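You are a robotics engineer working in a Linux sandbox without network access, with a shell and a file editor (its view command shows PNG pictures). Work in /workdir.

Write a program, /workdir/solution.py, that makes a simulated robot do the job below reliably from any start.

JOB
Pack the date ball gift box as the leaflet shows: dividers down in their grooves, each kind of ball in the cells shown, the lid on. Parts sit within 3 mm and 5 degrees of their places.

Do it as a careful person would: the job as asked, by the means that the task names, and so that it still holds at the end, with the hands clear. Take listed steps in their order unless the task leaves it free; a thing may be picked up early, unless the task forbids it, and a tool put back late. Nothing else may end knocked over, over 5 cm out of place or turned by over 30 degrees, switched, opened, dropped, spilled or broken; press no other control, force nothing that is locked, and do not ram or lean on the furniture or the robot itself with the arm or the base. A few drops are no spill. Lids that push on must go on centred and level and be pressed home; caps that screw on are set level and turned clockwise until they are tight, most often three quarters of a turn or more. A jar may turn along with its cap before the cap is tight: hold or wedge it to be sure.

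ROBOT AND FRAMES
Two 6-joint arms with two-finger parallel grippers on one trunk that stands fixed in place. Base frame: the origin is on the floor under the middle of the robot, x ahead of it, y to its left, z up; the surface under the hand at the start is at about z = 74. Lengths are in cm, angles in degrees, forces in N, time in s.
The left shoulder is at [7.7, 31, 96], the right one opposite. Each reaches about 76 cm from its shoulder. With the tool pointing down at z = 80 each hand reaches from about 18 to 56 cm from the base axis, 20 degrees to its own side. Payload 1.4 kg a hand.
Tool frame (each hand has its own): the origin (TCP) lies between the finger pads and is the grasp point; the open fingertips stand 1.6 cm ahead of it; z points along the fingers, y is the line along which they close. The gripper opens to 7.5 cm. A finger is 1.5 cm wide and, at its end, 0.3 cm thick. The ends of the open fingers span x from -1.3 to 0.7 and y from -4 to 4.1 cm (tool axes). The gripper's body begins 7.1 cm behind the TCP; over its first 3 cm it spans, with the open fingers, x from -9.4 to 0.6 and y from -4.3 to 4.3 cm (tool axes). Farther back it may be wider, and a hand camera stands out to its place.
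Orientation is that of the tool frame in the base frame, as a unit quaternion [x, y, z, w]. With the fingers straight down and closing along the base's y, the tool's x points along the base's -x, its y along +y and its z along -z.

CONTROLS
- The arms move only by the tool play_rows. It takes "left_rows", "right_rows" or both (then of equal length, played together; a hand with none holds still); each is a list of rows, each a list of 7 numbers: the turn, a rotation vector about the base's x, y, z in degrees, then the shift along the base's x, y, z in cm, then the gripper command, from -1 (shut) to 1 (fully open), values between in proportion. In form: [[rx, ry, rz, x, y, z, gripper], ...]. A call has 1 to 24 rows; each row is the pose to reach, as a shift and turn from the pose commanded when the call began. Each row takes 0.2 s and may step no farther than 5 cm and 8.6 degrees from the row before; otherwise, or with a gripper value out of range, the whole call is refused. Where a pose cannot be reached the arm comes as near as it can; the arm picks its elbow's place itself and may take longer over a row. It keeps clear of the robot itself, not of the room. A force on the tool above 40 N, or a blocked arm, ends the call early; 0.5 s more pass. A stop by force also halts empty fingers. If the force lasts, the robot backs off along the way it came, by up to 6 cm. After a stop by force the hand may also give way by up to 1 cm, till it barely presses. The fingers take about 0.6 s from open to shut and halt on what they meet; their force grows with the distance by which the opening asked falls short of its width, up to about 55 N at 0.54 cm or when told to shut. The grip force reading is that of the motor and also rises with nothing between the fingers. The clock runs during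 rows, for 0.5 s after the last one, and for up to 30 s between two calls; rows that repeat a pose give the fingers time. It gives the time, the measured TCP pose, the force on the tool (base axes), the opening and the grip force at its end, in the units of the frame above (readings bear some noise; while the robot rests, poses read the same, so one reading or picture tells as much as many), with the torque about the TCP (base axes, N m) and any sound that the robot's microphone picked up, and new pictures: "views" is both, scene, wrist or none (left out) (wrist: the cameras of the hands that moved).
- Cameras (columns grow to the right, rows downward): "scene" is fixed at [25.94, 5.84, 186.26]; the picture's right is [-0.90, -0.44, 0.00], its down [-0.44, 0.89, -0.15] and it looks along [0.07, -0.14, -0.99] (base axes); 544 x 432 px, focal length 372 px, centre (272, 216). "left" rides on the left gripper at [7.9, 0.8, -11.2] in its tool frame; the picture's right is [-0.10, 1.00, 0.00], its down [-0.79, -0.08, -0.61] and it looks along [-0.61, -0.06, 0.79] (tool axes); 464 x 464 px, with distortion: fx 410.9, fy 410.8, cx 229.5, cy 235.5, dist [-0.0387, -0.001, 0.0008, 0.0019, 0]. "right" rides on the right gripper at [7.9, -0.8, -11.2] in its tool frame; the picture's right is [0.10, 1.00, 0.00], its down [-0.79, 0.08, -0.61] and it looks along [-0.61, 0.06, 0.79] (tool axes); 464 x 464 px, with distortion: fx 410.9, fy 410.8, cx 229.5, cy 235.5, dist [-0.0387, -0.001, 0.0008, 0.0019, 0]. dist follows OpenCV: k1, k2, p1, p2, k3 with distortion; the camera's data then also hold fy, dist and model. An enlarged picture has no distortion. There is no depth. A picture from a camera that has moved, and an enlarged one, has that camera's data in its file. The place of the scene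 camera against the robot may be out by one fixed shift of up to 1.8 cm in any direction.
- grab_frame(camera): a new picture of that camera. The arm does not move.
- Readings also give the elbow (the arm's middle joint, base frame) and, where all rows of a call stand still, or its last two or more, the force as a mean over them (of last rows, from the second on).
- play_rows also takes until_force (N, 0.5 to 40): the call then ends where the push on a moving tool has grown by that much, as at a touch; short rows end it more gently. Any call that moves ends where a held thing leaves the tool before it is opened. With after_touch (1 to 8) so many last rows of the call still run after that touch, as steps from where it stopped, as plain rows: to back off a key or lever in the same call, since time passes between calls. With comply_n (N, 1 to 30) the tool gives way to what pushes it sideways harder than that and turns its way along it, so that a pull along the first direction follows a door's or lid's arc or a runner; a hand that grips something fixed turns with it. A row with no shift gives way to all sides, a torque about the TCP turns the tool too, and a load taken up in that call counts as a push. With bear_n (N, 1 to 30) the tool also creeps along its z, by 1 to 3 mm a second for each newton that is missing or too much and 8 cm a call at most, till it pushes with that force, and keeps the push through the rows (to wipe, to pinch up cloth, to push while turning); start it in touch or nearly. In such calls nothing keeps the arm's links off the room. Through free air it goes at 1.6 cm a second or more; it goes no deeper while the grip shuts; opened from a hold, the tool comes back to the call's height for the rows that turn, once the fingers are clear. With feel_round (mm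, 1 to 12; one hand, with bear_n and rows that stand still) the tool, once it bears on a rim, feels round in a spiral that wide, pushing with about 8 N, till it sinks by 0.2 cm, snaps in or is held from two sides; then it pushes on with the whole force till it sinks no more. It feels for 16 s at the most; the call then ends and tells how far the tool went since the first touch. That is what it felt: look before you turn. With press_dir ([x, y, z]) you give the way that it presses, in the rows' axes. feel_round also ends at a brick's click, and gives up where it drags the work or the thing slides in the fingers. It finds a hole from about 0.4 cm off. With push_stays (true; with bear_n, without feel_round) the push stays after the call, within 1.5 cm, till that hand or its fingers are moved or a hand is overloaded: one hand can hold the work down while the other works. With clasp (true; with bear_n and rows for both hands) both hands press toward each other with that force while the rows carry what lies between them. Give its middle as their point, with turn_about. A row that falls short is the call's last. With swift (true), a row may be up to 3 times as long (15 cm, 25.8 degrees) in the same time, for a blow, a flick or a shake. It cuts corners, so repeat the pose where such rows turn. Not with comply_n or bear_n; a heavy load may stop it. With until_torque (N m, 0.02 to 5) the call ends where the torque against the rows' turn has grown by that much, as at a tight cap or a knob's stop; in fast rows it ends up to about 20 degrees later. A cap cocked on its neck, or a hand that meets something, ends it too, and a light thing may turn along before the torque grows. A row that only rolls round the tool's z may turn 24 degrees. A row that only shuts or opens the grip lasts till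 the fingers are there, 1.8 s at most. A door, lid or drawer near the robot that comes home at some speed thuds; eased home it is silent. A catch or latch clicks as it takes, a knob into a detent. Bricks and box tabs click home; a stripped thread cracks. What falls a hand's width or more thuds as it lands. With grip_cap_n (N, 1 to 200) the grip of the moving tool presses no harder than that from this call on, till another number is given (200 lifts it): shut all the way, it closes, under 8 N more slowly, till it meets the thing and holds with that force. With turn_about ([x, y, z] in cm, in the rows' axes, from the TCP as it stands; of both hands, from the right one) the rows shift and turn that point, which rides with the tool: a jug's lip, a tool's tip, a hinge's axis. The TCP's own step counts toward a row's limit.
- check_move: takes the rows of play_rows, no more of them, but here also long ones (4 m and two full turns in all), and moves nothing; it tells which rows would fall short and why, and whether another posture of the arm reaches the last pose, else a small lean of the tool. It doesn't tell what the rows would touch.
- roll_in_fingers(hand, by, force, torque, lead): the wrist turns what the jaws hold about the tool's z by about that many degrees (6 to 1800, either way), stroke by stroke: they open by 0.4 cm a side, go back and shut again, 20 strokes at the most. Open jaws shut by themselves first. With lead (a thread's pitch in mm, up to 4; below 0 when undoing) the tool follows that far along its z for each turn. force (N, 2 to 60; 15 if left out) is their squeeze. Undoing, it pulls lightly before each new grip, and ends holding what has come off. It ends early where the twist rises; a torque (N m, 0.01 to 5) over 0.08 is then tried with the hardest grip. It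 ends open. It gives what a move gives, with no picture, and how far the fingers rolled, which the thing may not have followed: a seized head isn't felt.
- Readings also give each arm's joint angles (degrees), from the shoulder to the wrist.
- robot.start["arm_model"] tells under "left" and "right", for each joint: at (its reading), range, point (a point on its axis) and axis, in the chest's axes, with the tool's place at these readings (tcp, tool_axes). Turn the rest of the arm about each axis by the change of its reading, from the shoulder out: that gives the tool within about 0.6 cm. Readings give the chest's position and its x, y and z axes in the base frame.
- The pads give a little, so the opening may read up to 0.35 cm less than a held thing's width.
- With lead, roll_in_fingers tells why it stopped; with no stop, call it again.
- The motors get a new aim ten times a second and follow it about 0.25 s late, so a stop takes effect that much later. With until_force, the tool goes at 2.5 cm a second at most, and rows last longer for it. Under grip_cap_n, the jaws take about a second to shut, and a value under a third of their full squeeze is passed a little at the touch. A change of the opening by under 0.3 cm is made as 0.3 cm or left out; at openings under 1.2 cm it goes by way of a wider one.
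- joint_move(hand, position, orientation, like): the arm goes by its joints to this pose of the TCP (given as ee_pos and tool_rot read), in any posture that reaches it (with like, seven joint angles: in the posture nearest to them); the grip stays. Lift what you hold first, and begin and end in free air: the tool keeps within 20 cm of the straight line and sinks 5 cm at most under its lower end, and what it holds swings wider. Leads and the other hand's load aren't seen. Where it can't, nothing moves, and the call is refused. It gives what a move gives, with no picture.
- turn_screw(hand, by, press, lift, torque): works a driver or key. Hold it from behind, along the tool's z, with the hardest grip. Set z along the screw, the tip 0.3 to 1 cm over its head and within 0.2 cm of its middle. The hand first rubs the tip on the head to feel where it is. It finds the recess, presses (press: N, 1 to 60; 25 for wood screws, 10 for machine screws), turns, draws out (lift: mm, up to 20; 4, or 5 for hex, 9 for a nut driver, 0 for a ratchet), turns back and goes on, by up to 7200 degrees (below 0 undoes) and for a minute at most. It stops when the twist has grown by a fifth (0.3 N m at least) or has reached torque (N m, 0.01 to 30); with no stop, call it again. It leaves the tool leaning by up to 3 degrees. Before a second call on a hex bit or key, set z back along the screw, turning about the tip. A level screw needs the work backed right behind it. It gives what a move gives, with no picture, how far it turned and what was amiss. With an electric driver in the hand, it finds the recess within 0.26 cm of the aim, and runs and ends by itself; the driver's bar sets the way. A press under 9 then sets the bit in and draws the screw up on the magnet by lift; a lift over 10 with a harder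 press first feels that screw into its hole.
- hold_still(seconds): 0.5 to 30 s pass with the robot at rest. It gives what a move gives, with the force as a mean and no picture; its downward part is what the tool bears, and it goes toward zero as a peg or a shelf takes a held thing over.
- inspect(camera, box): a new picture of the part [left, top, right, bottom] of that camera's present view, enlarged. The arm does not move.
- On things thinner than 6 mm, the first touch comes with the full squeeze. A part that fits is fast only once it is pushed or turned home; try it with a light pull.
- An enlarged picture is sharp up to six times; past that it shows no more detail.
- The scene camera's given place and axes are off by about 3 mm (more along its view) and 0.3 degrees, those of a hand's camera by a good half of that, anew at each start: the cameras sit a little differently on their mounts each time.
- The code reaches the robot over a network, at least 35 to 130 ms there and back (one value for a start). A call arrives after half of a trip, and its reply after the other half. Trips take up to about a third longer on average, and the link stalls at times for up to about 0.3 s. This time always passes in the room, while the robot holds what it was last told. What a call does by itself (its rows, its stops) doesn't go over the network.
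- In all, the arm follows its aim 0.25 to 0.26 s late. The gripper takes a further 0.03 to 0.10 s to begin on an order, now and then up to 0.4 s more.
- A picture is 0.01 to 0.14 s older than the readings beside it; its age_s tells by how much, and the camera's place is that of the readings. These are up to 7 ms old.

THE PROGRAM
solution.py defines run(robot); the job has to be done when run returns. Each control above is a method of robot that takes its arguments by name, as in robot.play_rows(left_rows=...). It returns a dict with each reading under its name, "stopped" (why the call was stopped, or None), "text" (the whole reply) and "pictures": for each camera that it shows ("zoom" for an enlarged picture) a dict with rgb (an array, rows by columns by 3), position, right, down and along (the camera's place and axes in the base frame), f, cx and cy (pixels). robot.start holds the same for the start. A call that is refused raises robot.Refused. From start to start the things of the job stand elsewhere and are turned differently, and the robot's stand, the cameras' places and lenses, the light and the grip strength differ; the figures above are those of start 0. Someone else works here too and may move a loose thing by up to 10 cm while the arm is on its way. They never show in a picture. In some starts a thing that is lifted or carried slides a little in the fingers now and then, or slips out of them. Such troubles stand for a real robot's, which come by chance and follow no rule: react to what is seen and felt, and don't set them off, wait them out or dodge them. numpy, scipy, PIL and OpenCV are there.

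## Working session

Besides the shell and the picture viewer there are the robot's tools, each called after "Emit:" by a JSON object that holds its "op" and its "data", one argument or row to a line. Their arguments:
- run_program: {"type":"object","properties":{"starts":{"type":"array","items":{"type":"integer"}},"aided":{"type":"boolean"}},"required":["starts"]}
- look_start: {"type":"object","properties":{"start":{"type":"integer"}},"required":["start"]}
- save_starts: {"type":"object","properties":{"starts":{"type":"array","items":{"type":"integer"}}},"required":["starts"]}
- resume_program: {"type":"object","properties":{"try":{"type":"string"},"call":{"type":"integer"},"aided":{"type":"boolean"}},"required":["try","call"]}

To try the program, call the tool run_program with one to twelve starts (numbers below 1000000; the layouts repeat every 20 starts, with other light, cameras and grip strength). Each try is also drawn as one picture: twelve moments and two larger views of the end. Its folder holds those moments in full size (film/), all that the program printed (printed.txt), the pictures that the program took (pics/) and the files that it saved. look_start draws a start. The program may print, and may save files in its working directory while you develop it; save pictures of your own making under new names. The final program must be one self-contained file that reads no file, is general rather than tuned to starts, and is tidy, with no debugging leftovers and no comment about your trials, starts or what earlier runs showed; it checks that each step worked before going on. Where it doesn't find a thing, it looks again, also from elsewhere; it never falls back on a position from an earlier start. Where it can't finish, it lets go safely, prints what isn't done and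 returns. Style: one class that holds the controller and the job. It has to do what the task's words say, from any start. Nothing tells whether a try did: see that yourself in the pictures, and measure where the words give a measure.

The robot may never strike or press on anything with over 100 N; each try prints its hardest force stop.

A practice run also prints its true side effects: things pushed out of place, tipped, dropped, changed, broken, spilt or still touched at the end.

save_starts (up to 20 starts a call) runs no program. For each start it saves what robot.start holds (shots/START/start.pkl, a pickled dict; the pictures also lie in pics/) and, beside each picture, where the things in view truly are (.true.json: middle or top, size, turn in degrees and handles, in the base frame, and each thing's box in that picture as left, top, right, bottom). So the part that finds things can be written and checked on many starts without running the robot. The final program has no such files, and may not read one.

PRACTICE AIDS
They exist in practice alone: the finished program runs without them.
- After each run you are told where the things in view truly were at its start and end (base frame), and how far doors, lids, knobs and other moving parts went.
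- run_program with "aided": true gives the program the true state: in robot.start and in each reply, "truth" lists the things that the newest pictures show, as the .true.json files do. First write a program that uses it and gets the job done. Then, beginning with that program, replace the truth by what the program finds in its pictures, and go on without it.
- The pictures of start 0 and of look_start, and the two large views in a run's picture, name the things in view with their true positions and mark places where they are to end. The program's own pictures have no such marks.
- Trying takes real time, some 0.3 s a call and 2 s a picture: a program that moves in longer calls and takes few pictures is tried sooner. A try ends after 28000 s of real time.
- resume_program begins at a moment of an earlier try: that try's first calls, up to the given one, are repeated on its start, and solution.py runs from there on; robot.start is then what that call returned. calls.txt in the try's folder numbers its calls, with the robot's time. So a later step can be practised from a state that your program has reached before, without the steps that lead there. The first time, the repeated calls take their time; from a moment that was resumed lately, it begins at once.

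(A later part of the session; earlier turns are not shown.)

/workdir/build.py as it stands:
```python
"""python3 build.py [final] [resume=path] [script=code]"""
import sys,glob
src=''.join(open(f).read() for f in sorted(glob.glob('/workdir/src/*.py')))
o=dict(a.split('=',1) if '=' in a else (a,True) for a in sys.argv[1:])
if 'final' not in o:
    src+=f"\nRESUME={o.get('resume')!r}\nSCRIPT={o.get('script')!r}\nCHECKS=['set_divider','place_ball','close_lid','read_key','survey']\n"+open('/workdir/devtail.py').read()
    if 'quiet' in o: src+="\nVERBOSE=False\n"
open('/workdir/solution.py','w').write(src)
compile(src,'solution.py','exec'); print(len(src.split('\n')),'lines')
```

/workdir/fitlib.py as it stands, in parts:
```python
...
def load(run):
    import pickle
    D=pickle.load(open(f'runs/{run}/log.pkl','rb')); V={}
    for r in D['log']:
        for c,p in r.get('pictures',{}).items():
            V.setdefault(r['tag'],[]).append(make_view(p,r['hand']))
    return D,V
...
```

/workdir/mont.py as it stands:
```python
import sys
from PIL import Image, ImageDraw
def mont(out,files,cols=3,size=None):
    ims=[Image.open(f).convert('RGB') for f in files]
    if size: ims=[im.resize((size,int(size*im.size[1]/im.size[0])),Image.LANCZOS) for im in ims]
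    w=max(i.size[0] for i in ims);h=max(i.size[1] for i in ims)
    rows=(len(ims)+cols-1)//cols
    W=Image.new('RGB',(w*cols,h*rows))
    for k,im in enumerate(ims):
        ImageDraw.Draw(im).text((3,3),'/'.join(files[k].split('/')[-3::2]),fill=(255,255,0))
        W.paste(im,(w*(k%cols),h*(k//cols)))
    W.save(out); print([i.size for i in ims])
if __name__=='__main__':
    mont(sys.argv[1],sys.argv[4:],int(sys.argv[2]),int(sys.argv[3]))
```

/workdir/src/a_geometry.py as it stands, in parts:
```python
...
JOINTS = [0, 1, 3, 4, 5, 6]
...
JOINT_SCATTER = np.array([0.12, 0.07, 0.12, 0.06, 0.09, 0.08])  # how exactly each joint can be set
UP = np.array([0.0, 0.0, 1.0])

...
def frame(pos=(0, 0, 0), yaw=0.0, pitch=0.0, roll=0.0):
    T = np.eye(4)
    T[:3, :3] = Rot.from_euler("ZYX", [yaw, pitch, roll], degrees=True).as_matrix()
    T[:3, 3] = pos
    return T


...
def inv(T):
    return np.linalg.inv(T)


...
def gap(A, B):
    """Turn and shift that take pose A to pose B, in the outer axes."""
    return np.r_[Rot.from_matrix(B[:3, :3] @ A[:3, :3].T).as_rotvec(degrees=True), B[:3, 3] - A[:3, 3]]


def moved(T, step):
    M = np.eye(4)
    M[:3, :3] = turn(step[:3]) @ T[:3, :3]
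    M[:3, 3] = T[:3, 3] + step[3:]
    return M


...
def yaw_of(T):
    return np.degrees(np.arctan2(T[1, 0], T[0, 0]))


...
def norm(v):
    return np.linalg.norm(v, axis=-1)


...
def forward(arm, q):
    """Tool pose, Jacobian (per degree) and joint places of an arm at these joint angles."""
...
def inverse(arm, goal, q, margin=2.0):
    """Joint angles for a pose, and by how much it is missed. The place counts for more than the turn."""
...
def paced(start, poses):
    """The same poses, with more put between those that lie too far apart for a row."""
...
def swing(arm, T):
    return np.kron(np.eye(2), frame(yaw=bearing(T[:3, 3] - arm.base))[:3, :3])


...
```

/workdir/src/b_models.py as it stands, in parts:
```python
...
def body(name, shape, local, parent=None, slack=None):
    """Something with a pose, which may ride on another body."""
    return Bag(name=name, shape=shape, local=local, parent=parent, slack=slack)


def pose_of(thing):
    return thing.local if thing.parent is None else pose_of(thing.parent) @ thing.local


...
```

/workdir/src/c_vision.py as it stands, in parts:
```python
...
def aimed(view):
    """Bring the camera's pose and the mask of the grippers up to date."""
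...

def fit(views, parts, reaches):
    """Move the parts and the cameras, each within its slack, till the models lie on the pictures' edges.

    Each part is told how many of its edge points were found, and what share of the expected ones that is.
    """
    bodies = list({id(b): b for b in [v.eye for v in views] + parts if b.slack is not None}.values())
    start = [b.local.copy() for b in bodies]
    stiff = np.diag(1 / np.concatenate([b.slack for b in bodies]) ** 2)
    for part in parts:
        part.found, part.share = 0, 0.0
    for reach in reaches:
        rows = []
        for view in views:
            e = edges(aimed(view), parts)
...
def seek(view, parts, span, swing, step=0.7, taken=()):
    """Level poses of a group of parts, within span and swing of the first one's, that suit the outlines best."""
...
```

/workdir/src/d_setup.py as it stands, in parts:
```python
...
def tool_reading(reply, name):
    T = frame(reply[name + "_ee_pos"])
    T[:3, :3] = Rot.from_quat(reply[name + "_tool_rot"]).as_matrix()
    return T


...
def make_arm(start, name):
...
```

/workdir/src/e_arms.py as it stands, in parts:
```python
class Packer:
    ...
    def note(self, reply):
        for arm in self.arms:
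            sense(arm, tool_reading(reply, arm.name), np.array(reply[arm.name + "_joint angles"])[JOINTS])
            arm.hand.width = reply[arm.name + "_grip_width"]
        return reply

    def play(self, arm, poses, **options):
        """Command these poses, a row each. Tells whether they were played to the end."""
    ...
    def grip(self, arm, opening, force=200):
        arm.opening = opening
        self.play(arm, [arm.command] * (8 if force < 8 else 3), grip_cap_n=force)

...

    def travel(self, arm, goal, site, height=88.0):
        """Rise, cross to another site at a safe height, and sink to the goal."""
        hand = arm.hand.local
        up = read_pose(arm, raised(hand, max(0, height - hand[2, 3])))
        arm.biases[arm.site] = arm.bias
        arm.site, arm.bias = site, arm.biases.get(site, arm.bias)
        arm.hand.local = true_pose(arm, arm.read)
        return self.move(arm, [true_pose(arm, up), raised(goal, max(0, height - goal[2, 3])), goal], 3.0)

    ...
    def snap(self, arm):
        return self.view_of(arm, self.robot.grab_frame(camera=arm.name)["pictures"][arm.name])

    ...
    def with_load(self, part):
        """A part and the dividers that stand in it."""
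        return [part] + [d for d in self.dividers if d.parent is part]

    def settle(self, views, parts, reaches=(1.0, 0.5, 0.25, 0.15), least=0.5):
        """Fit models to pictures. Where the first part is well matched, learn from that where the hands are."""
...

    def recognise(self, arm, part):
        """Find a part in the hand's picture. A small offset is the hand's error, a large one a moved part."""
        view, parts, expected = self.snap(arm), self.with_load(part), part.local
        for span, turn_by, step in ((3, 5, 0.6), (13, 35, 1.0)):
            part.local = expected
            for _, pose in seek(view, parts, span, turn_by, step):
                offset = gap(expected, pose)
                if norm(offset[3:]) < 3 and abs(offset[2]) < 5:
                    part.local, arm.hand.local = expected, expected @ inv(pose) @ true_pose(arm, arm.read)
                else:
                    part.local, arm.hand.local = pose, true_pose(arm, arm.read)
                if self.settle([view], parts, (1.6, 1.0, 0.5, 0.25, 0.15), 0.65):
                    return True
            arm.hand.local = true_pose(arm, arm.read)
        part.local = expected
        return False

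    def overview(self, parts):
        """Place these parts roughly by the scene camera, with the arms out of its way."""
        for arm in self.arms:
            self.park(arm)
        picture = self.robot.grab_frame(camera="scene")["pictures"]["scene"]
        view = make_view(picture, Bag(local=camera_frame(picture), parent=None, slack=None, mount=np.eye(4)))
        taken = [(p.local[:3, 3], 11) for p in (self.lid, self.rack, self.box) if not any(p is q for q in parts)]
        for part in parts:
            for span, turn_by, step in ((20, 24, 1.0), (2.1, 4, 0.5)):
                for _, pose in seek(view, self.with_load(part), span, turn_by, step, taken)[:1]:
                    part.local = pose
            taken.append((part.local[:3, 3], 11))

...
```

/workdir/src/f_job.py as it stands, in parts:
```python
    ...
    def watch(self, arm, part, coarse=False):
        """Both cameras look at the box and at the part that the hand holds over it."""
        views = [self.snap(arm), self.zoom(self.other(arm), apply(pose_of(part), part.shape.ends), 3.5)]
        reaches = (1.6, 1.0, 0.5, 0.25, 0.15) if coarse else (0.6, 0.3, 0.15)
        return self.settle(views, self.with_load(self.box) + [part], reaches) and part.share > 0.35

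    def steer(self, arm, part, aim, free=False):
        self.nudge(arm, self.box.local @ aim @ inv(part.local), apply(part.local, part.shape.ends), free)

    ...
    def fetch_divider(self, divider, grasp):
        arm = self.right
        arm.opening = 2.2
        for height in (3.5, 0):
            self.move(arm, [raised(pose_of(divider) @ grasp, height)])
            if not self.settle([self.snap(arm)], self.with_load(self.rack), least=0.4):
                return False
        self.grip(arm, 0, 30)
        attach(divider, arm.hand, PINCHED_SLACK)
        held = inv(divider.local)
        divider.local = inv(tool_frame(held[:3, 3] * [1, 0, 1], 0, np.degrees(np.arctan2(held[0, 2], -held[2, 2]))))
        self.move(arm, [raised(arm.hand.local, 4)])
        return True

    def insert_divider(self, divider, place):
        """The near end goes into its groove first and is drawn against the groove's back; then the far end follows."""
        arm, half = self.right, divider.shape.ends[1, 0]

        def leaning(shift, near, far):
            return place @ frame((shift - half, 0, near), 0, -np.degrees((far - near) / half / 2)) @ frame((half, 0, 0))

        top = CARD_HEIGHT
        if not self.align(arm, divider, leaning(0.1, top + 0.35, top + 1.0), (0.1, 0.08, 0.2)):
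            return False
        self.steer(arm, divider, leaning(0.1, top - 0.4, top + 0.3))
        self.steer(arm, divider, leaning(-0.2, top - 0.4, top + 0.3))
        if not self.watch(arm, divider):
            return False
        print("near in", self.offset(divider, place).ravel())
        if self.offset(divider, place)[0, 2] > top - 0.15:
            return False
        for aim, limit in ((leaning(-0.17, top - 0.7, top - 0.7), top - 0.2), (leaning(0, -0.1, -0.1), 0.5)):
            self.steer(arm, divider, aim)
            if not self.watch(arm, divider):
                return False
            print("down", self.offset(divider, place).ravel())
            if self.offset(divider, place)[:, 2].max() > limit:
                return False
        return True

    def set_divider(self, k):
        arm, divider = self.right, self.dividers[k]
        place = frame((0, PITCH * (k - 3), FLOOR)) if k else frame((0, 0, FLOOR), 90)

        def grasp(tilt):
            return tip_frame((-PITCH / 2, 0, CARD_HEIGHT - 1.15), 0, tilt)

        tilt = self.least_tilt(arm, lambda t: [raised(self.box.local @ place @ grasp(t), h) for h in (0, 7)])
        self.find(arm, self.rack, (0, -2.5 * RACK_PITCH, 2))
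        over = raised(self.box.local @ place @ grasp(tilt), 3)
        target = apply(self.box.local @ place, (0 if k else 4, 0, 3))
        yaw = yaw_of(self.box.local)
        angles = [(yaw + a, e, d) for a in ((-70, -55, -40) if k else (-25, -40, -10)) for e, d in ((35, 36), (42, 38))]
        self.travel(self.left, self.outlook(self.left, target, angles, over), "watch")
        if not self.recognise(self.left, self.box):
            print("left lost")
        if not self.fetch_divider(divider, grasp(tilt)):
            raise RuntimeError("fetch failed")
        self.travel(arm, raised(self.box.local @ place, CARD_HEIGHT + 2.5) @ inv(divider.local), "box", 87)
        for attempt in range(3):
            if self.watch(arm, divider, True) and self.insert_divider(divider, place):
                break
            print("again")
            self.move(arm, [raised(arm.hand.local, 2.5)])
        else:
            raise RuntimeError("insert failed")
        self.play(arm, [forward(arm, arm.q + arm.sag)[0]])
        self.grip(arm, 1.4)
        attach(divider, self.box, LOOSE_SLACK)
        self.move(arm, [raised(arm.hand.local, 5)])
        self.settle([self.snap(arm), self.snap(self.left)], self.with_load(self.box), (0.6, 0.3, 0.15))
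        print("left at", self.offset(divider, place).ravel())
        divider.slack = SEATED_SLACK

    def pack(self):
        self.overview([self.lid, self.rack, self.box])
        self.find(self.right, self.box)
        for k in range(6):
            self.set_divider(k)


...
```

```bash
cd /workdir && python3 mont.py v/m.png 2 928 runs/010_start2/fit0{06,10}.jpg; grep '^  [lr] ' runs/010_start2/dev.txt | sed -n 4,22p | cut -c1-150
```

```text
[(928, 464), (928, 464)]
  r c7 dq[-45.05 -22.32  28.3   -9.63  -7.52 -40.89] err[-0.18  0.67 -0.26 -0.36 -0.37 -0.21] xyz[ 0.27  0.02 -0.2 ] F [-3.4  0.6 -0.3]
  l c9 dq[ 90.59 -36.47  49.73 -45.89   9.36  59.07] err[-0.04  0.56 -0.    0.12 -0.29  0.16] xyz[-0.1  -0.01 -0.25] F [-0.3  1.2  0.3]
  r c11 dq[  8.62  32.91  -9.85 -13.    -0.42  13.03] err[-0.01 -0.28  0.28 -0.54  0.04  0.22] xyz[0.13 0.03 0.04] F [-3.6 -0.9  0.9]
  r c13 dq[ 0.3   3.51  3.28 -6.56 -0.45  0.18] err[ 0.13  0.17  0.18  0.12 -0.04  0.29] xyz[-0.24  0.06 -0.14] F [-2.2 -0.3  3.6]
  r c16 dq[-0.   -4.43 -2.68  7.1  -0.   -0.  ] err[-0.01  0.47 -0.28 -0.05  0.08  0.11] xyz[ 0.08  0.   -0.2 ] F [ 0.4  0.  -2.6]
  r c17 dq[ 36.15  12.06 -23.05   9.59   0.25 -58.25] err[ 0.03  0.09 -0.13  0.21  0.42 -0.36] xyz[ 0.08 -0.1   0.01] F [-0.2 -0.4  0.7]
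  r c20 dq[-1.78  2.27  0.   -3.99 -1.4   0.  ] err[ 0.14  0.02 -0.    0.27 -0.04  0.03] xyz[-0.17 -0.01 -0.  ] F [-3.8 -4.4  1. ]
  r c23 dq[ 0.   -0.16  0.   -0.81  0.    0.33] err[ 0.03 -0.05  0.01 -0.06  0.07 -0.17] xyz[0.03 0.02 0.03] F [-0.5 -0.1 -0.3]
  r c26 dq[ 1.55  0.    0.   -1.07  3.13  2.92] err[-0.13 -0.1   0.33 -0.07 -0.33 -0.3 ] xyz[-0.06 -0.11 -0.07] F [-1.6 -2.3  0.1]
  r c29 dq[ 1.34  0.15  0.   -0.97  2.26  1.45] err[ 0.01 -0.1   0.14 -0.05  0.06  0.23] xyz[-0.03 -0.03  0.02] F [-2.1 -3.  -0.6]
  r c32 dq[ 0.    0.21  0.   -0.19 -0.13 -0.32] err[-0.04 -0.08  0.13 -0.25 -0.13  0.02] xyz[ 0.03  0.05 -0.  ] F [-1.7 -3.  -0.2]
  r c35 dq[ 0.    0.99  0.   -0.52  0.   -0.1 ] err[0.06 0.08 0.06 0.23 0.17 0.06] xyz[-0.1  -0.11 -0.07] F [-3.  -2.3  0.3]
  r c36 dq[-0.58 -0.14  0.    0.22 -0.9  -0.57] err[ 0.13  0.05 -0.46  0.81  0.34  0.22] xyz[-0.08 -0.07  0.18] F [-2.5 -2.2 -1.6]
  r c39 dq[-0.   -1.87 -2.42  4.29  0.   -0.  ] err[ 0.06  0.42 -0.21  0.04  0.06  0.03] xyz[-0.03  0.02 -0.23] F [-0.3  0.4 -1.7]
  r c42 dq[ 0.    2.11  0.   -2.04 -0.72 -0.14] err[-0.01  0.05  0.12  0.28 -0.18 -0.1 ] xyz[-0.15 -0.12 -0.08] F [-2.3 -3.4 -0.1]
  r c45 dq[ 0.    0.09  0.   -0.63 -0.22  0.  ] err[0.06 0.18 0.03 0.22 0.11 0.07] xyz[-0.12 -0.11 -0.14] F [-3.5 -5.  -0.4]
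  r c48 dq[ 0.   -0.14  0.   -0.32 -0.2   0.13] err[ 0.    0.11 -0.18 -0.04 -0.07  0.08] xyz[ 0.03  0.08 -0.02] F [-0.1  0.5 -0.6]
  r c51 dq[ 0.    0.77  0.   -0.5   0.    0.  ] err[ 0.08 -0.62  0.3  -0.41  0.11  0.02] xyz[0.1  0.17 0.35] F [-1.1 -0.7  1. ]
  r c52 dq[-0.81  0.45  0.    0.72 -1.18 -0.69] err[ 0.03 -0.13 -0.08  0.2   0.29  0.26] xyz[ 0.03 -0.04  0.15] F [-0.5  0.5  1.2]
```

View /workdir/v/m.png

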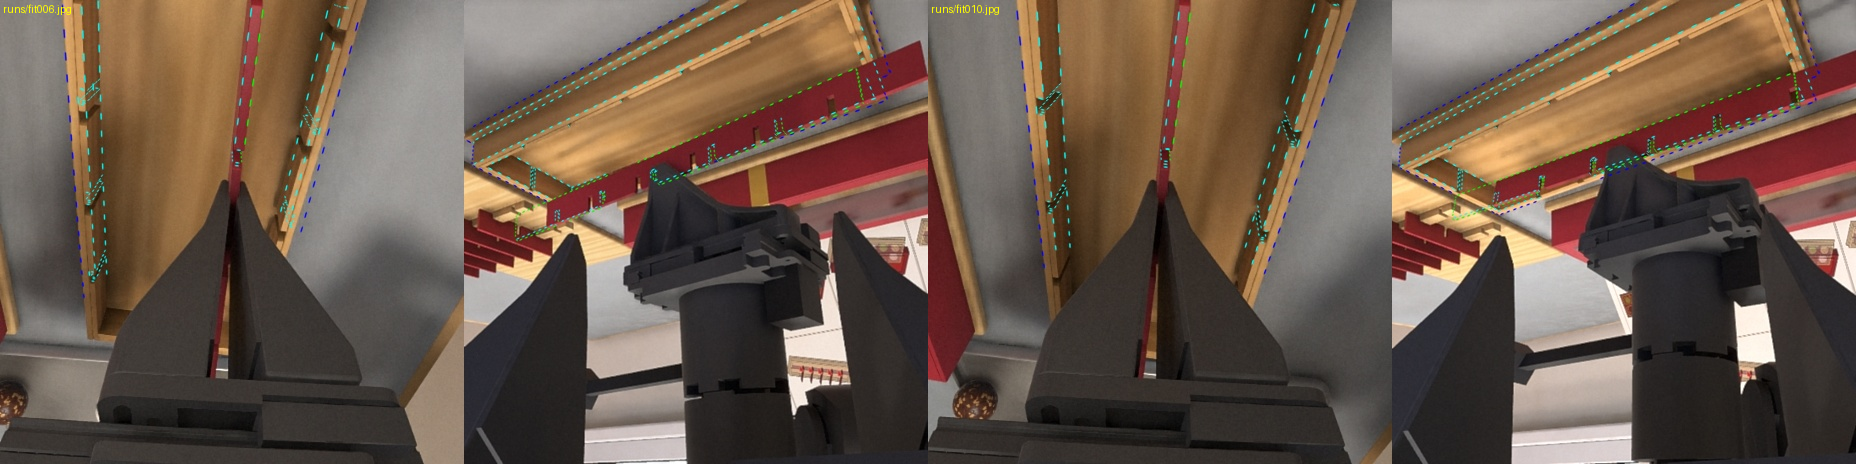

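```bash
cd /workdir && python3 - <<'E'
p='/workdir/src/e_arms.py'; s=open(p).read()
old=s[s.index('    def recognise('):s.index('    def overview(')]
new='''    def recognise(self, arm, part):
        """Find a part in the hand's picture. A small offset is the hand's error, a large one a moved part."""
        view, parts, expected = self.snap(arm), self.with_load(part), part.local
        hand, doubt = arm.hand.local, 2.0 if arm.site in arm.biases else 6.0
        results = []
        for span, turn_by, step in ((5, 6, 0.7), (13, 35, 1.0)):
            for _, pose in seek(aimed(view), parts, span, turn_by, step):
                offset = gap(expected, pose)
                if norm(offset[3:]) < doubt and abs(offset[2]) < 2 + doubt:
                    arm.hand.local = expected @ inv(pose) @ hand
                else:
                    part.local = pose
                fit([view], [body(p.name, p.shape, pose_of(p)) for p in parts[1:]] + parts[:1], (1.6, 1.0, 0.5, 0.25))
                results.append((part.share, part.found, part.local, arm.hand.local))
                part.local, arm.hand.local = expected, hand
                if results[-1][0] > 0.8:
                    break
            share, _, part.local, arm.hand.local = max(results, key=lambda r: r[:2], default=(0, 0, expected, hand))
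            if share > 0.6 and self.settle([view], parts, (0.3, 0.15), 0.55):
                return True
            part.local, arm.hand.local = expected, hand
        return False

'''
s=s.replace(old,new)
s=s.replace('''        arm.biases[arm.site] = arm.bias
        arm.site, arm.bias''','''        arm.site, arm.bias''')
s=s.replace('''        for arm in self.arms:
            arm.bias = swing(arm, arm.read).T @ gap(arm.read, arm.hand.local)
''','''        for arm in self.arms:
            if any(view.eye is arm.hand for view in views):
                arm.bias = arm.biases[arm.site] = swing(arm, arm.read).T @ gap(arm.read, arm.hand.local)
''')
s=s.replace("fit([view], [body(p.name, p.shape, pose_of(p)) for p in parts[1:]] + parts[:1], (1.6, 1.0, 0.5, 0.25))","fit([view], parts, (1.6, 1.0, 0.5, 0.25), rigid=True)")
open(p,'w').write(s)
p='/workdir/src/c_vision.py'; s=open(p).read()
s=s.replace('''def fit(views, parts, reaches):''','''def fit(views, parts, reaches, rigid=False):''')
s=s.replace('''    bodies = list({id(b): b for b in [v.eye for v in views] + parts if b.slack is not None}.values())''','''    free = [view.eye for view in views] + (parts[:1] if rigid else parts)
    bodies = list({id(b): b for b in free if b.slack is not None}.values())''')
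s=s.replace('''    Each part is told how many''','''    With rigid, the parts that ride on the first stay as they are on it.
    Each part is told how many''')
open(p,'w').write(s)
p='/workdir/src/f_job.py'; s=open(p).read()
s=s.replace('''        if not self.recognise(self.left, self.box):
            print("left lost")
''','''        if "watch" not in self.left.biases and not self.recognise(self.left, self.box):
            print("left lost")
''')
s=s.replace('''        for attempt in range(3):
            if self.watch''','''        if not self.recognise(self.left, self.box):
            print("left lost")
        for attempt in range(3):
            if self.watch''')
open(p,'w').write(s)
E
python3 build.py
```

```text
978 lines
```

Emit:
{"op": "run_program", "data": {
  "starts": [2],
  "aided": true
}}

```text
start 2: the program crashed; ended at 86 s after 78 calls; force stops 0; side effects: gift long is still touched; picture: runs/011_start2/film.png
truly, at the start (base frame, cm): wooden gift box middle [38.0, 0.7, 75.5], turned -94.0 degrees; long divider middle [43.4, -20.3, 76.3], turned -5.0 degrees; short divider middle [43.2, -23.4, 76.3], turned -5.0 degrees; short divider middle [42.9, -26.4, 76.3], turned -5.0 degrees; short divider middle [42.6, -29.5, 76.3], turned -5.0 degrees; short divider middle [42.4, -32.6, 76.3], turned -5.0 degrees; short divider middle [42.1, -35.7, 76.3], turned -5.0 degrees; coconut ball middle [50.5, 31.6, 76.0], turned 30.0 degrees; plain date ball middle [44.1, 44.8, 75.6], turned -95.0 degrees; sesame ball middle [35.6, 44.9, 75.6], turned 163.0 degrees; pistachio ball middle [36.9, 38.8, 76.0], turned -106.0 degrees; coconut ball middle [48.4, 37.2, 76.0], turned 90.0 degrees; plain date ball middle [28.7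, 38.2, 76.0], turned 142.0 degrees; sesame ball middle [30.6, 30.4, 76.0], turned 110.0 degrees; pistachio ball middle [37.3, 30.7, 76.0], turned -67.0 degrees; coconut ball middle [43.3, 24.4, 76.0], turned -8.0 degrees
truly, at the end (base frame, cm): wooden gift box middle [37.8, 0.1, 76.2], turned -94.0 degrees; long divider middle [37.9, -0.1, 78.8], turned 86.0 degrees; short divider middle [43.2, -23.3, 76.3], turned -5.0 degrees; short divider middle [42.9, -26.4, 76.3], turned -5.0 degrees; short divider middle [42.6, -29.5, 76.3], turned -5.0 degrees; short divider middle [42.4, -32.6, 76.3], turned -5.0 degrees; short divider middle [42.1, -35.7, 76.3], turned -5.0 degrees; coconut ball middle [50.5, 31.6, 76.0], turned 30.0 degrees; plain date ball middle [44.1, 44.8, 75.6], turned -95.0 degrees; sesame ball middle [35.6, 44.9, 75.6], turned 163.0 degrees; pistachio ball middle [36.9, 38.8, 76.0], turned -106.0 degrees; coconut ball middle [48.4, 37.2, 76.0], turned 90.0 degrees; plain date ball middle [28.7, 38.2, 76.0], turned 142.0 degrees; pistachio ball middle [37.3, 30.7, 76.0], turned -67.0 degrees; coconut ball middle [43.3, 24.4, 76.0], turned -8.0 degrees; plain date ball middle [52.2, 24.9, 76.0], turned 170.0 degrees
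cpu 6 calls 78
Traceback (most recent call last):
  File "solution.py", line 973, in run
    exec(SCRIPT) if SCRIPT else P.pack()
                                ~~~~~~^^
  File "solution.py", line 898, in pack
    self.set_divider(k)
    ~~~~~~~~~~~~~~~~^^^
  File "solution.py", line 959, in g
    return f(self, *a, **k)
  File "solution.py", line 885, in set_divider
    raise RuntimeError("insert failed")
RuntimeError: insert failed
```

```bash
cd /workdir; grep -v '^  [lr] ' runs/011_start2/dev.txt | sed 's/short:/s/g' | cut -c1-130 | head -90
```

```text
 fit001 c6 0.0s box:370/0.86 r[-1.79 -0.88 -0.43 -0.14  0.72 -0.22]
 fit002 c6 0.0s box:368/0.85 r[-0.08 -0.01 -0.03 -0.    0.03 -0.  ]
== checkpoint 6
== set_divider 0
 fit003 c8 0.1s rack:83/0.72 long :54/0.57 s22/0.55 s23/0.77 s41/0.85 s26/0.87 s26/0.63 r[-0.04 -0.74  0.89 -0.35  0.16 -0.06]
 fit004 c8 0.1s rack:55/0.46 long :32/0.37 s15/0.39 s17/0.57 s38/0.76 s17/0.55 s20/0.62 r[ 0.37 -0.74 -1.13  0.45 -0.18 -0.08]
 fit005 c8 0.1s rack:47/0.39 long :43/0.45 s10/0.28 s13/0.43 s30/0.60 s13/0.41 s11/0.52 r[ 0.35 -0.72 -0.95 -0.31  0.04 -0.11]
 fit006 c8 0.0s rack:84/0.73 long :57/0.60 s26/0.62 s22/0.73 s41/0.82 s26/0.87 s25/0.62 r[-0.16 -0.02 -0.04  0.    0.08 -0.  ]
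 fit007 c10 0.0s box:370/0.89 l[-1.19 -2.67  1.49 -1.93  1.78  0.46]
 fit008 c10 0.0s box:374/0.90 l[-0.02 -0.04 -0.01 -0.01  0.01 -0.01]
 fit009 c12 0.1s rack:31/0.74 long :44/0.98 s12/0.43 s17/0.50 s16/0.50 s0/0.00 s0/0.00 r[-0.05  0.12  0.07  0.22 -0.18  0.04]
 fit010 c14 0.0s rack:17/0.59 long :30/0.88 s9/0.53 s19/0.68 s5/0.42 s0/0.00 s0/0.00 r[ 0.11 -0.26 -0.03  0.03 -0.05 -0.02]
 fit011 c18 0.0s box:301/0.73 l[ 0.02 -0.09  1.59 -0.37 -0.38 -0.01]
 fit012 c18 0.0s box:294/0.73 l[ 0.2  -0.05 -4.64  1.76  0.24  0.08]
 fit013 c18 0.0s box:298/0.71 l[-0.08 -0.04  4.66 -1.91 -0.42 -0.05]
 fit014 c18 0.0s box:294/0.74 l[-0.11 -0.02 -0.09  0.04  0.04 -0.06]
 fit015 c20 0.1s box:402/0.81 long :96/0.70 r[ 0.22 -0.75 -4.48  1.21 -0.61  0.13] l[-0.03  0.07  0.36 -0.27  0.08 -0.01]
 fit016 c23 0.1s box:302/0.83 long :134/0.89 r[ 0.18 -0.19  0.3  -0.07  0.12 -0.08] l[-0.02  0.05 -0.05  0.03 -0.01  0.  ]
align [ 0.39 -0.23  0.08  0.38 -0.02  0.42]
 fit017 c26 0.1s box:330/0.85 long :132/0.87 r[0.26 0.06 0.01 0.02 0.07 0.01] l[-0.01 -0.03 -0.   -0.   -0.01 -0.02]
align [ 0.04  0.01  0.05  0.04 -0.09  0.04]
 fit018 c29 0.1s box:340/0.86 long :134/0.89 r[-0.11 -0.01 -0.04 -0.02 -0.02 -0.05] l[ 0.   -0.   -0.01 -0.    0.01 -0.01]
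align [-0.08  0.04  0.11 -0.08  0.08 -0.  ]
 fit019 c33 0.1s box:375/0.85 long :130/0.86 r[ 0.04 -0.26  0.06  0.02  0.03 -0.01] l[-0.02 -0.03 -0.01 -0.01  0.01 -0.01]
near in [-0.04  0.01  1.82 -0.05 -0.03  2.65]
 fit020 c36 0.1s box:372/0.84 long :122/0.80 r[ 0.1   0.36 -0.24  0.1  -0.12  0.06] l[ 0.04 -0.    0.05 -0.03  0.03  0.01]
down [-0.03 -0.06  1.68 -0.04 -0.24  2.25]
again
 fit021 c39 0.1s box:358/0.83 long :143/0.93 r[-0.05 -0.33  0.11 -0.08  0.05 -0.12] l[ 0.01  0.03 -0.02  0.04  0.    0.02]
 fit022 c42 0.1s box:363/0.85 long :126/0.82 r[-0.06  0.04  0.15 -0.02  0.03  0.09] l[-0.01 -0.01  0.01  0.   -0.   -0.02]
align [-0.1   0.19  0.06 -0.1   0.27 -0.2 ]
 fit023 c45 0.1s box:339/0.85 long :130/0.84 r[ 0.06  0.12  0.09 -0.06  0.04 -0.08] l[-0.01  0.01 -0.03  0.02 -0.01 -0.01]
align [-0.01  0.12  0.12 -0.01  0.15 -0.07]
 fit024 c48 0.1s box:330/0.85 long :129/0.84 r[ 0.04 -0.04 -0.04  0.01  0.03  0.03] l[ 0.01  0.01  0.   -0.   -0.01  0.01]
align [ 0.02  0.02  0.07  0.02 -0.   -0.05]
 fit025 c52 0.1s box:351/0.84 long :126/0.81 r[ 0.03 -0.28 -0.    0.05  0.04  0.04] l[-0.03 -0.03 -0.02 -0.01  0.02 -0.02]
near in [-0.04  0.    1.93 -0.06 -0.22  2.84]
 fit026 c55 0.1s box:391/0.83 long :131/0.90 r[ 0.09  0.47 -0.06  0.09 -0.04 -0.01] l[ 0.02 -0.    0.08 -0.03  0.1   0.01]
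down [-0.06  0.03  1.48 -0.06 -0.04  1.58]
 fit027 c58 0.1s box:406/0.84 long :131/0.92 r[-0.24 -0.02  0.1  -0.07  0.01  0.1 ] l[ 0.01  0.    0.01  0.01 -0.01 -0.  ]
down [-0.03  0.05  1.05 -0.03  0.01  1.01]
again
 fit028 c61 0.1s box:294/0.82 long :142/0.91 r[ 0.22 -0.27  0.08  0.03  0.09 -0.21] l[ 0.04  0.23  0.02  0.07 -0.02  0.06]
 fit029 c64 0.1s box:309/0.82 long :128/0.82 r[-0.07  0.03  0.   -0.01  0.01  0.09] l[-0.02 -0.17  0.01 -0.04 -0.   -0.04]
align [-0.11  0.    0.1  -0.11 -0.19 -0.06]
 fit030 c67 0.1s box:313/0.83 long :127/0.81 r[ 0.01 -0.31 -0.02  0.02  0.   -0.04] l[-0.03  0.02 -0.04  0.01  0.01 -0.02]
align [-0.05 -0.02  0.08 -0.05 -0.08  0.06]
 fit031 c71 0.1s box:362/0.82 long :126/0.81 r[ 0.11  0.21  0.05 -0.02  0.09 -0.01] l[-0.   -0.07  0.03 -0.    0.02 -0.  ]
near in [-0.04 -0.01  1.82 -0.04  0.07  2.46]
 fit032 c74 0.1s box:380/0.82 long :133/0.90 r[ 0.08  0.33 -0.12  0.07 -0.06  0.05] l[-0.   -0.03  0.08 -0.02  0.05 -0.01]
down [-0.05  0.02  1.44 -0.05 -0.04  1.63]
 fit033 c77 0.1s box:390/0.83 long :132/0.89 r[-0.17 -0.09  0.06 -0.07  0.02  0.1 ] l[ 0.01  0.    0.01  0.01 -0.   -0.  ]
down [-0.05  0.04  1.32 -0.05  0.01  1.28]
again
```

```bash
cd /workdir && grep '^  [lr] ' runs/011_start2/dev.txt | sed -n 9,24p | cut -c1-150; cat > t2.py <<'E'
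from lib import *
st=pickle.load(open('shots/2/start.pkl','rb'))
L=pickle.load(open('runs/008_start2/log.pkl','rb'))
a=make_arm(st,'right'); cmd=a.command; X=[];Y=[]
for n,kw,r in L:
    if 'right_rows' in kw:
        cmd=moved(cmd,np.array(kw['right_rows'][-1][:6]))
        if r['stopped']: break
        T=tool_reading(r,'right'); q=np.array(r['right_joint angles'])[JOINTS]; qc=inverse(a,cmd,q)[0]
        J=forward(a,q)[1]; F=np.array(r.get('right_mean force',r['right_ft_force'])); M=np.array(r['right_moment'])
        tau=-(J[:3].T@M+J[3:].T@F/np.radians(1)/100)
        X.append(qc-q);Y.append(tau)
X=np.array(X);Y=np.array(Y)
for j in range(6):
    k,b=np.polyfit(X[:,j],Y[:,j],1); print(j,'k Nm/rad',round(k*57.3,1),'offset deg',round(-b/k,2),'res',np.std(Y[:,j]-k*X[:,j]-b).round(3),'range',X[:,j].min().round(1),X[:,j].max().round(1))
E
python3 t2.py
```

```text
  r c17 dq[ 31.47  10.42 -20.31   8.16   0.37 -59.96] err[ 0.25  0.17 -0.55  0.41  0.47 -0.02] xyz[0.04 0.1  0.12] F [0.8 0.1 0.9]
  r c21 dq[-1.23  2.61  0.   -0.18 -4.29 -0.94] err[ 0.14 -0.38  0.06 -0.48  0.29 -0.07] xyz[0.19 0.2  0.22] F [-1.4 -1.3  0.4]
  r c24 dq[0.   0.36 0.   0.5  0.37 0.4 ] err[ 0.01 -0.17  0.29 -0.17  0.06  0.2 ] xyz[-0.04 -0.04  0.01] F [-1.6 -1.6  1.3]
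  r c27 dq[ 0.    0.    0.    0.1   0.   -0.19] err[ 0.05 -0.18  0.25  0.   -0.11 -0.12] xyz[-0.11 -0.01  0.04] F [ 0.7 -0.2 -0.3]
  r c30 dq[ 0.    1.    0.   -0.96 -0.11  0.  ] err[ 0.08 -0.01  0.04  0.18 -0.04  0.02] xyz[-0.12 -0.01  0.01] F [-2.5 -1.8  0.5]
  r c31 dq[-0.81  0.    0.    0.38 -1.03 -0.75] err[ 0.11 -0.13  0.15 -0.26 -0.21  0.1 ] xyz[-0.06  0.15  0.02] F [ 0.8  1.  -1.5]
  r c34 dq[ 0.77  0.93  0.   -0.5   2.03  0.82] err[-0.14 -0.45 -0.03 -0.09 -0.88  0.  ] xyz[0.03 0.24 0.29] F [-3.8 -3.2  1.8]
  r c37 dq[ 0.   -2.03 -2.2   4.24  0.    0.  ] err[-0.05  0.25  0.05  0.06 -0.18 -0.  ] xyz[-0.09 -0.07 -0.19] F [-0.3 -0.3 -2.7]
  r c40 dq[ 0.    1.7   0.   -1.38 -0.53 -0.45] err[-0.03  0.12  0.27  0.07 -0.35 -0.17] xyz[-0.2  -0.09 -0.18] F [-3.  -2.5  1.1]
  r c43 dq[ 0.   -0.14  0.   -0.45  0.26  0.16] err[ 0.01  0.07 -0.18  0.44 -0.1  -0.04] xyz[-0.1  -0.04  0.05] F [-2.  -0.4 -0.5]
  r c46 dq[ 0.    0.    0.   -0.27  0.19  0.  ] err[-0.04 -0.01  0.13 -0.07 -0.2   0.03] xyz[-0.05 -0.01 -0.05] F [-1.5 -1.5 -1.4]
  r c49 dq[ 0.    0.94  0.   -0.73  0.   -0.09] err[ 0.01 -0.33  0.22 -0.13 -0.14  0.07] xyz[-0.02  0.06  0.15] F [-1.3 -1.4  0.6]
  r c50 dq[-0.83  0.29  0.    0.55 -1.18 -0.94] err[-0.03 -0.25  0.   -0.06 -0.39  0.25] xyz[-0.01  0.13  0.16] F [-2.4 -0.8  1.4]
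  r c53 dq[ 0.88  1.11  0.   -0.51  2.06  0.6 ] err[ 0.1   0.01  0.06 -0.13 -0.33  0.15] xyz[-0.11  0.14 -0.05] F [-3.  -3.5  1.6]
  r c56 dq[ 0.    2.1   0.   -1.65 -0.13 -0.16] err[-0.09 -1.16 -0.34  1.3  -0.28  0.02] xyz[0.   0.03 1.04] F [-3.9 -3.9  4.3]
  r c59 dq[ 0.   -2.1  -1.99  4.1   0.    0.  ] err[ 0.02  0.18 -0.27  0.24  0.03 -0.04] xyz[-0.   -0.   -0.01] F [ 0.   0.7 -1.9]
0 k Nm/rad 50.1 offset deg 0.05 res 0.175 range -0.5 0.9
1 k Nm/rad 64.8 offset deg 0.14 res 0.882 range -1.3 6.2
2 k Nm/rad 76.1 offset deg 0.04 res 0.557 range -1.0 3.1
3 k Nm/rad 12.9 offset deg 1.06 res 0.567 range -7.2 1.0
4 k Nm/rad 9.7 offset deg -0.26 res 0.113 range -0.7 4.7
5 k Nm/rad 6.4 offset deg -0.27 res 0.065 range -0.5 0.7
```

```bash
cd /workdir && python3 - <<'E'
p='/workdir/src/e_arms.py'; s=open(p).read()
old=s[s.index('    def recognise('):s.index('    def overview(')]
new='''    def recognise(self, arm, part):
        """Find a part in the hand's picture. A small offset is the hand's error, a large one a moved part."""
        view, parts, expected = self.snap(arm), self.with_load(part), part.local
        hand, doubt = arm.hand.local, 2.0 if arm.site in arm.biases else 6.0
        for span, turn_by, step in ((5, 6, 0.7), (13, 35, 1.0)):
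            share, relative = 0, None
            for _, pose in seek(aimed(view), parts, span, turn_by, step):
                part.local = pose
                fit([view], parts, (1.6, 1.0, 0.5, 0.25), rigid=True)
                if part.share > share:
                    share, relative = part.share, inv(arm.hand.local) @ part.local
                part.local, arm.hand.local = expected, hand
            if share > 0.6:
                seen = hand @ relative
                if norm(seen[:2, 3] - expected[:2, 3]) > doubt or abs(yaw_of(seen) - yaw_of(expected)) > 1 + doubt:
                    part.local = frame((*seen[:2, 3], expected[2, 3]), yaw_of(seen))
                arm.hand.local = part.local @ inv(relative)
                if self.settle([view], parts, (0.3, 0.15), 0.55):
                    return True
                part.local, arm.hand.local = expected, hand
        return False

'''
s=s.replace(old,new)
s=s.replace('''    def travel(self''','''    def bear(self, arm, force, point):
        """Push straight down at a point: each joint is led by as much as its share of the load bends it."""
        J = forward(arm, arm.q)[1]
        lever = (point - arm.hand.local[:3, 3]) / 100
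        torques = np.degrees(J[3:].T @ -UP) / 100 + J[:3].T @ np.cross(lever, -UP)
        lead = np.degrees(force * torques / JOINT_STIFFNESS)
        start, goal = inverse(arm, arm.command, arm.q, -5)[0], arm.q + arm.sag + lead
        return self.play(arm, paced(arm.command, [forward(arm, q)[0] for q in np.linspace(start, goal, 5)[[1, 2, 3, 4, 4, 4]]]))

    def relax(self, arm):
        return self.bear(arm, 0, arm.hand.local[:3, 3])

    def travel(self''')
open(p,'w').write(s)
p='/workdir/src/a_geometry.py'; s=open(p).read()
s=s.replace('''UP = np.array''','''JOINT_STIFFNESS = np.array([80, 80, 80, 10, 10, 10])            # N m per radian
UP = np.array''')
open(p,'w').write(s)
p='/workdir/src/f_job.py'; s=open(p).read()
old=s[s.index('        for aim, limit in'):s.index('    def set_divider')]
new='''        self.steer(arm, divider, leaning(-0.1, top - 0.8, top - 0.8))
        if not self.watch(arm, divider):
            return False
        print("down", self.offset(divider, place).ravel())
        if self.offset(divider, place)[:, 2].max() > top - 0.2:
            return False
        for force in (6, 10, 14, 18, 22, 26, 30):
            self.bear(arm, force, pose_of(divider)[:3, 3])
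            self.watch(arm, divider)
            print("press", force, self.offset(divider, place).ravel(), self.robot.last["right_mean force"], gap(np.eye(4), divider.local))
            if self.offset(divider, place)[:, 2].max() < 0.08:
                break
        return True

'''
s=s.replace(old,new)
s=s.replace("        self.play(arm, [forward(arm, arm.q + arm.sag)[0]])\n","        self.relax(arm)\n")
s=s.replace("self.grip(arm, 0, 30)","self.grip(arm, 0)")
s=s.replace("for k in range(6):\n            self.set_divider","for k in range(3):\n            self.set_divider")
open(p,'w').write(s)
E
python3 build.py
```

```text
995 lines
```

Emit:
{"op": "run_program", "data": {
  "starts": [2],
  "aided": true
}}

```text
start 2: the program crashed; ended at 87 s after 81 calls; force stops 0; side effects: gift long is still touched; picture: runs/012_start2/film.png
truly, at the start (base frame, cm): wooden gift box middle [38.0, 0.7, 75.5], turned -94.0 degrees; long divider middle [43.4, -20.3, 76.3], turned -5.0 degrees; short divider middle [43.2, -23.4, 76.3], turned -5.0 degrees; short divider middle [42.9, -26.4, 76.3], turned -5.0 degrees; short divider middle [42.6, -29.5, 76.3], turned -5.0 degrees; short divider middle [42.4, -32.6, 76.3], turned -5.0 degrees; short divider middle [42.1, -35.7, 76.3], turned -5.0 degrees; coconut ball middle [50.5, 31.6, 76.0], turned 30.0 degrees; plain date ball middle [44.1, 44.8, 75.6], turned -95.0 degrees; sesame ball middle [35.6, 44.9, 75.6], turned 163.0 degrees; pistachio ball middle [36.9, 38.8, 76.0], turned -106.0 degrees; coconut ball middle [48.4, 37.2, 76.0], turned 90.0 degrees; plain date ball middle [28.7, 38.2, 76.0], turned 142.0 degrees; sesame ball middle [30.6, 30.4, 76.0], turned 110.0 degrees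; pistachio ball middle [37.3, 30.7, 76.0], turned -67.0 degrees; coconut ball middle [43.3, 24.4, 76.0], turned -8.0 degrees
truly, at the end (base frame, cm): wooden gift box middle [38.0, 0.6, 75.5], turned -94.0 degrees; long divider middle [38.2, 0.6, 80.0], turned 86.0 degrees; short divider middle [43.2, -23.4, 76.3], turned -5.0 degrees; short divider middle [42.9, -26.5, 76.3], turned -5.0 degrees; short divider middle [42.6, -29.5, 76.3], turned -5.0 degrees; short divider middle [42.4, -32.6, 76.3], turned -5.0 degrees; short divider middle [42.1, -35.7, 76.3], turned -5.0 degrees; coconut ball middle [50.5, 31.6, 76.0], turned 30.0 degrees; plain date ball middle [44.1, 44.8, 75.6], turned -95.0 degrees; sesame ball middle [35.6, 44.9, 75.6], turned 163.0 degrees; pistachio ball middle [36.9, 38.8, 76.0], turned -106.0 degrees; coconut ball middle [48.4, 37.2, 76.0], turned 90.0 degrees; plain date ball middle [28.7, 38.2, 76.0], turned 142.0 degrees; pistachio ball middle [37.3, 30.7, 76.0], turned -67.0 degrees; coconut ball middle [43.3, 24.4, 76.0], turned -8.0 degrees; plain date ball middle [52.2, 24.9, 76.0], turned 170.0 degrees
cpu 8 calls 81
Traceback (most recent call last):
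  File "solution.py", line 990, in run
    exec(SCRIPT) if SCRIPT else P.pack()
                                ~~~~~~^^
  File "solution.py", line 915, in pack
    self.set_divider(k)
    ~~~~~~~~~~~~~~~~^^^
  File "solution.py", line 976, in g
    return f(self, *a, **k)
  File "solution.py", line 902, in set_divider
    raise RuntimeError("insert failed")
RuntimeError: insert failed
```

```bash
cd /workdir; grep -v '^  [lr] \|^ fit' runs/012_start2/dev.txt | cut -c1-150 | head -90
```

```text
== checkpoint 6
== set_divider 0
align [ 0.27 -0.14  0.13  0.26  0.04  0.24]
align [-0.09  0.06  0.12 -0.09  0.13 -0.15]
align [-0.08  0.04  0.13 -0.08  0.09 -0.13]
align [ 0.18 -0.16  0.08  0.18 -0.12  0.07]
align [-0.04 -0.01  0.15 -0.05  0.04 -0.08]
near in [-0.13  0.14  2.23 -0.13  0.15  2.42]
again
align [-0.23  0.08  0.19 -0.23 -0.03 -0.03]
align [-0.15  0.01  0.1  -0.15  0.03  0.08]
align [ 0.05 -0.18 -0.05  0.05 -0.14  0.13]
align [-0.08 -0.03  0.02 -0.08 -0.04  0.06]
near in [-0.14  0.1   2.26 -0.14  0.05  2.68]
again
align [-0.25  0.04  0.21 -0.25 -0.03  0.04]
align [-0.19  0.03 -0.08 -0.19  0.08 -0.18]
align [ 0.02 -0.06 -0.12  0.02 -0.09  0.04]
align [-0.01 -0.04 -0.13 -0.01 -0.06  0.02]
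near in [-0.04  0.02  1.75 -0.05  0.    2.39]
down [-0.04 -0.02  1.68 -0.05 -0.24  2.24]
again
```

```bash
cd /workdir && sed -n '20,90p' runs/012_start2/dev.txt | grep -v '^ fit' | cut -c1-140
```

```text
  r c11 dq[  8.71  33.39 -10.3  -12.66  -0.76  13.08] err[ 0.04 -0.18  0.1  -0.46 -0.09  0.2 ] xyz[0.16 0.11 0.05] F [-2.6 -1.5  0.9]
  r c13 dq[ 0.19  3.46  3.46 -6.69 -0.24  0.21] err[-0.   -0.1   0.6  -0.13 -0.23 -0.11] xyz[-0.32 -0.02 -0.12] F [-0.4 -1.2  0.6]
  r c16 dq[-0.   -4.44 -2.7   7.14  0.   -0.  ] err[-0.11  0.56 -0.05 -0.15  0.01 -0.12] xyz[-0.03 -0.09 -0.33] F [-0.2 -0.4 -2.4]
  r c17 dq[ 32.42  10.29 -20.26   8.43   0.59 -59.04] err[ 0.15  0.3  -0.6   0.62  0.34  0.01] xyz[-0.01  0.01  0.06] F [0.6 0.  0.9]
  r c21 dq[-1.86  2.58  0.   -0.55 -3.8  -1.71] err[ 0.11 -0.2  -0.12 -0.13  0.16 -0.1 ] xyz[0.11 0.15 0.17] F [-1.9 -1.7  0.2]
align [ 0.27 -0.14  0.13  0.26  0.04  0.24]
  r c24 dq[0.   0.26 0.   0.22 0.33 0.35] err[ 0.02  0.04  0.14  0.29  0.03 -0.13] xyz[-0.15 -0.14 -0.05] F [-2.6 -2.1  1.2]
align [-0.09  0.06  0.12 -0.09  0.13 -0.15]
  r c27 dq[ 0.    0.    0.   -0.34  0.    0.13] err[ 0.04 -0.11  0.12  0.17 -0.11 -0.16] xyz[-0.11 -0.03  0.04] F [-1.7 -1.2  0.2]
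align [-0.08  0.04  0.13 -0.08  0.09 -0.13]
  r c30 dq[ 0.    0.    0.   -0.26 -0.12  0.  ] err[ 0.06 -0.01 -0.16 -0.24 -0.1  -0.01] xyz[0.09 0.19 0.04] F [ 0.   1.3 -0.4]
align [ 0.18 -0.16  0.08  0.18 -0.12  0.07]
  r c33 dq[0.   0.12 0.   0.34 0.   0.  ] err[ 0.13  0.04  0.06  0.25  0.16 -0.01] xyz[-0.14 -0.06 -0.02] F [-1.3 -1.8 -0.9]
align [-0.04 -0.01  0.15 -0.05  0.04 -0.08]
  r c36 dq[ 0.    0.98  0.   -0.88 -0.23  0.  ] err[ 0.13 -0.24  0.19  0.44  0.13  0.03] xyz[-0.2  -0.11  0.14] F [-3.  -1.6  1.2]
  r c37 dq[-0.97  0.19  0.   -0.05 -1.33 -0.88] err[ 0.64 -0.24  0.    0.11  1.    0.63] xyz[-0.14  0.16  0.2 ] F [-2.   1.8  2.4]
near in [-0.13  0.14  2.23 -0.13  0.15  2.42]
again
  r c40 dq[ 0.   -1.98 -2.3   4.28  0.    0.  ] err[ 0.05  0.23  0.15 -0.34  0.04 -0.01] xyz[-0.01  0.02 -0.24] F [ 0.7  0.  -1.9]
  r c43 dq[-0.59  2.14  0.   -1.68 -1.74 -0.79] err[-0.13  0.13 -0.05  0.32 -0.08  0.01] xyz[-0.06 -0.15 -0.05] F [-3.2 -1.4 -0.5]
align [-0.23  0.08  0.19 -0.23 -0.03 -0.03]
  r c46 dq[ 0.    0.    0.   -0.38 -0.38 -0.25] err[ 0.01 -0.1   0.07  0.18 -0.06 -0.21] xyz[-0.07 -0.04  0.06] F [-2.2 -1.3 -0.6]
align [-0.15  0.01  0.1  -0.15  0.03  0.08]
  r c49 dq[ 0.    0.11  0.   -0.3  -0.19  0.  ] err[ 0.11 -0.15  0.29 -0.45  0.19  0.07] xyz[ 0.03  0.07 -0.03] F [-3.4 -3.2 -0.3]
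align [ 0.05 -0.18 -0.05  0.05 -0.14  0.13]
  r c52 dq[ 0.    0.08  0.    0.29 -0.16  0.1 ] err[ 0.16 -0.15  0.23  0.01  0.23  0.1 ] xyz[-0.1  -0.02  0.03] F [-2.4 -2.9  0.9]
align [-0.08 -0.03  0.02 -0.08 -0.04  0.06]
  r c55 dq[ 0.    0.99  0.   -0.76 -0.25  0.  ] err[ 0.1  -0.46  0.28  0.27  0.2  -0.02] xyz[-0.11 -0.08  0.26] F [-2.8 -2.9  2.5]
  r c56 dq[-0.29  0.32  0.   -0.13  0.   -0.25] err[ 0.13 -0.18 -0.25  0.37  0.12  0.26] xyz[-0.03  0.08  0.25] F [-3.4 -1.5  2.1]
near in [-0.14  0.1   2.26 -0.14  0.05  2.68]
again
  r c59 dq[ 0.   -1.89 -2.4   4.29 -0.    0.  ] err[ 0.05  0.66 -0.85  0.65 -0.14 -0.  ] xyz[-0.04  0.07 -0.12] F [-0.6  0.5 -2.3]
  r c62 dq[-0.48  2.42  0.   -1.77 -1.6  -0.8 ] err[-0.05 -0.19  0.39 -0.01  0.14  0.09] xyz[-0.07 -0.16  0.01] F [-4.3 -2.   0.4]
align [-0.25  0.04  0.21 -0.25 -0.03  0.04]
  r c65 dq[ 0.    0.14  0.   -0.45 -0.46 -0.16] err[ 0.14  0.18  0.07  0.19  0.13 -0.16] xyz[-0.16 -0.06 -0.14] F [-3.  -2.9  1.1]
align [-0.19  0.03 -0.08 -0.19  0.08 -0.18]
  r c68 dq[ 0.   -0.19  0.   -0.2  -0.19  0.12] err[ 0.09 -0.18  0.18 -0.43  0.02  0.06] xyz[0.05 0.14 0.03] F [ 3.2  3.4 -1.2]
align [ 0.02 -0.06 -0.12  0.02 -0.09  0.04]
  r c71 dq[0.  0.  0.  0.2 0.  0. ] err[ 0.08 -0.    0.27 -0.26  0.02 -0.11] xyz[-0.05  0.01 -0.11] F [3.5 2.2 0. ]
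align [-0.01 -0.04 -0.13 -0.01 -0.06  0.02]
  r c74 dq[ 0.    0.87  0.   -0.54  0.    0.  ] err[ 0.11 -0.41  0.75 -0.21  0.04 -0.02] xyz[-0.2  -0.08  0.02] F [-4.2 -3.   0.7]
  r c75 dq[-0.31  0.    0.    0.    0.   -0.27] err[ 0.2   0.11  0.12 -0.33  0.    0.24] xyz[-0.08  0.14 -0.15] F [ 2.1  2.8 -0.7]
near in [-0.04  0.02  1.75 -0.05  0.    2.39]
  r c78 dq[ 0.57  0.8   0.   -0.6   1.5   0.7 ] err[-0.14 -0.75  0.39 -0.18 -0.98 -0.16] xyz[-0.05  0.19  0.37] F [-0.9 -2.4  3.3]
down [-0.04 -0.02  1.68 -0.05 -0.24  2.24]
```

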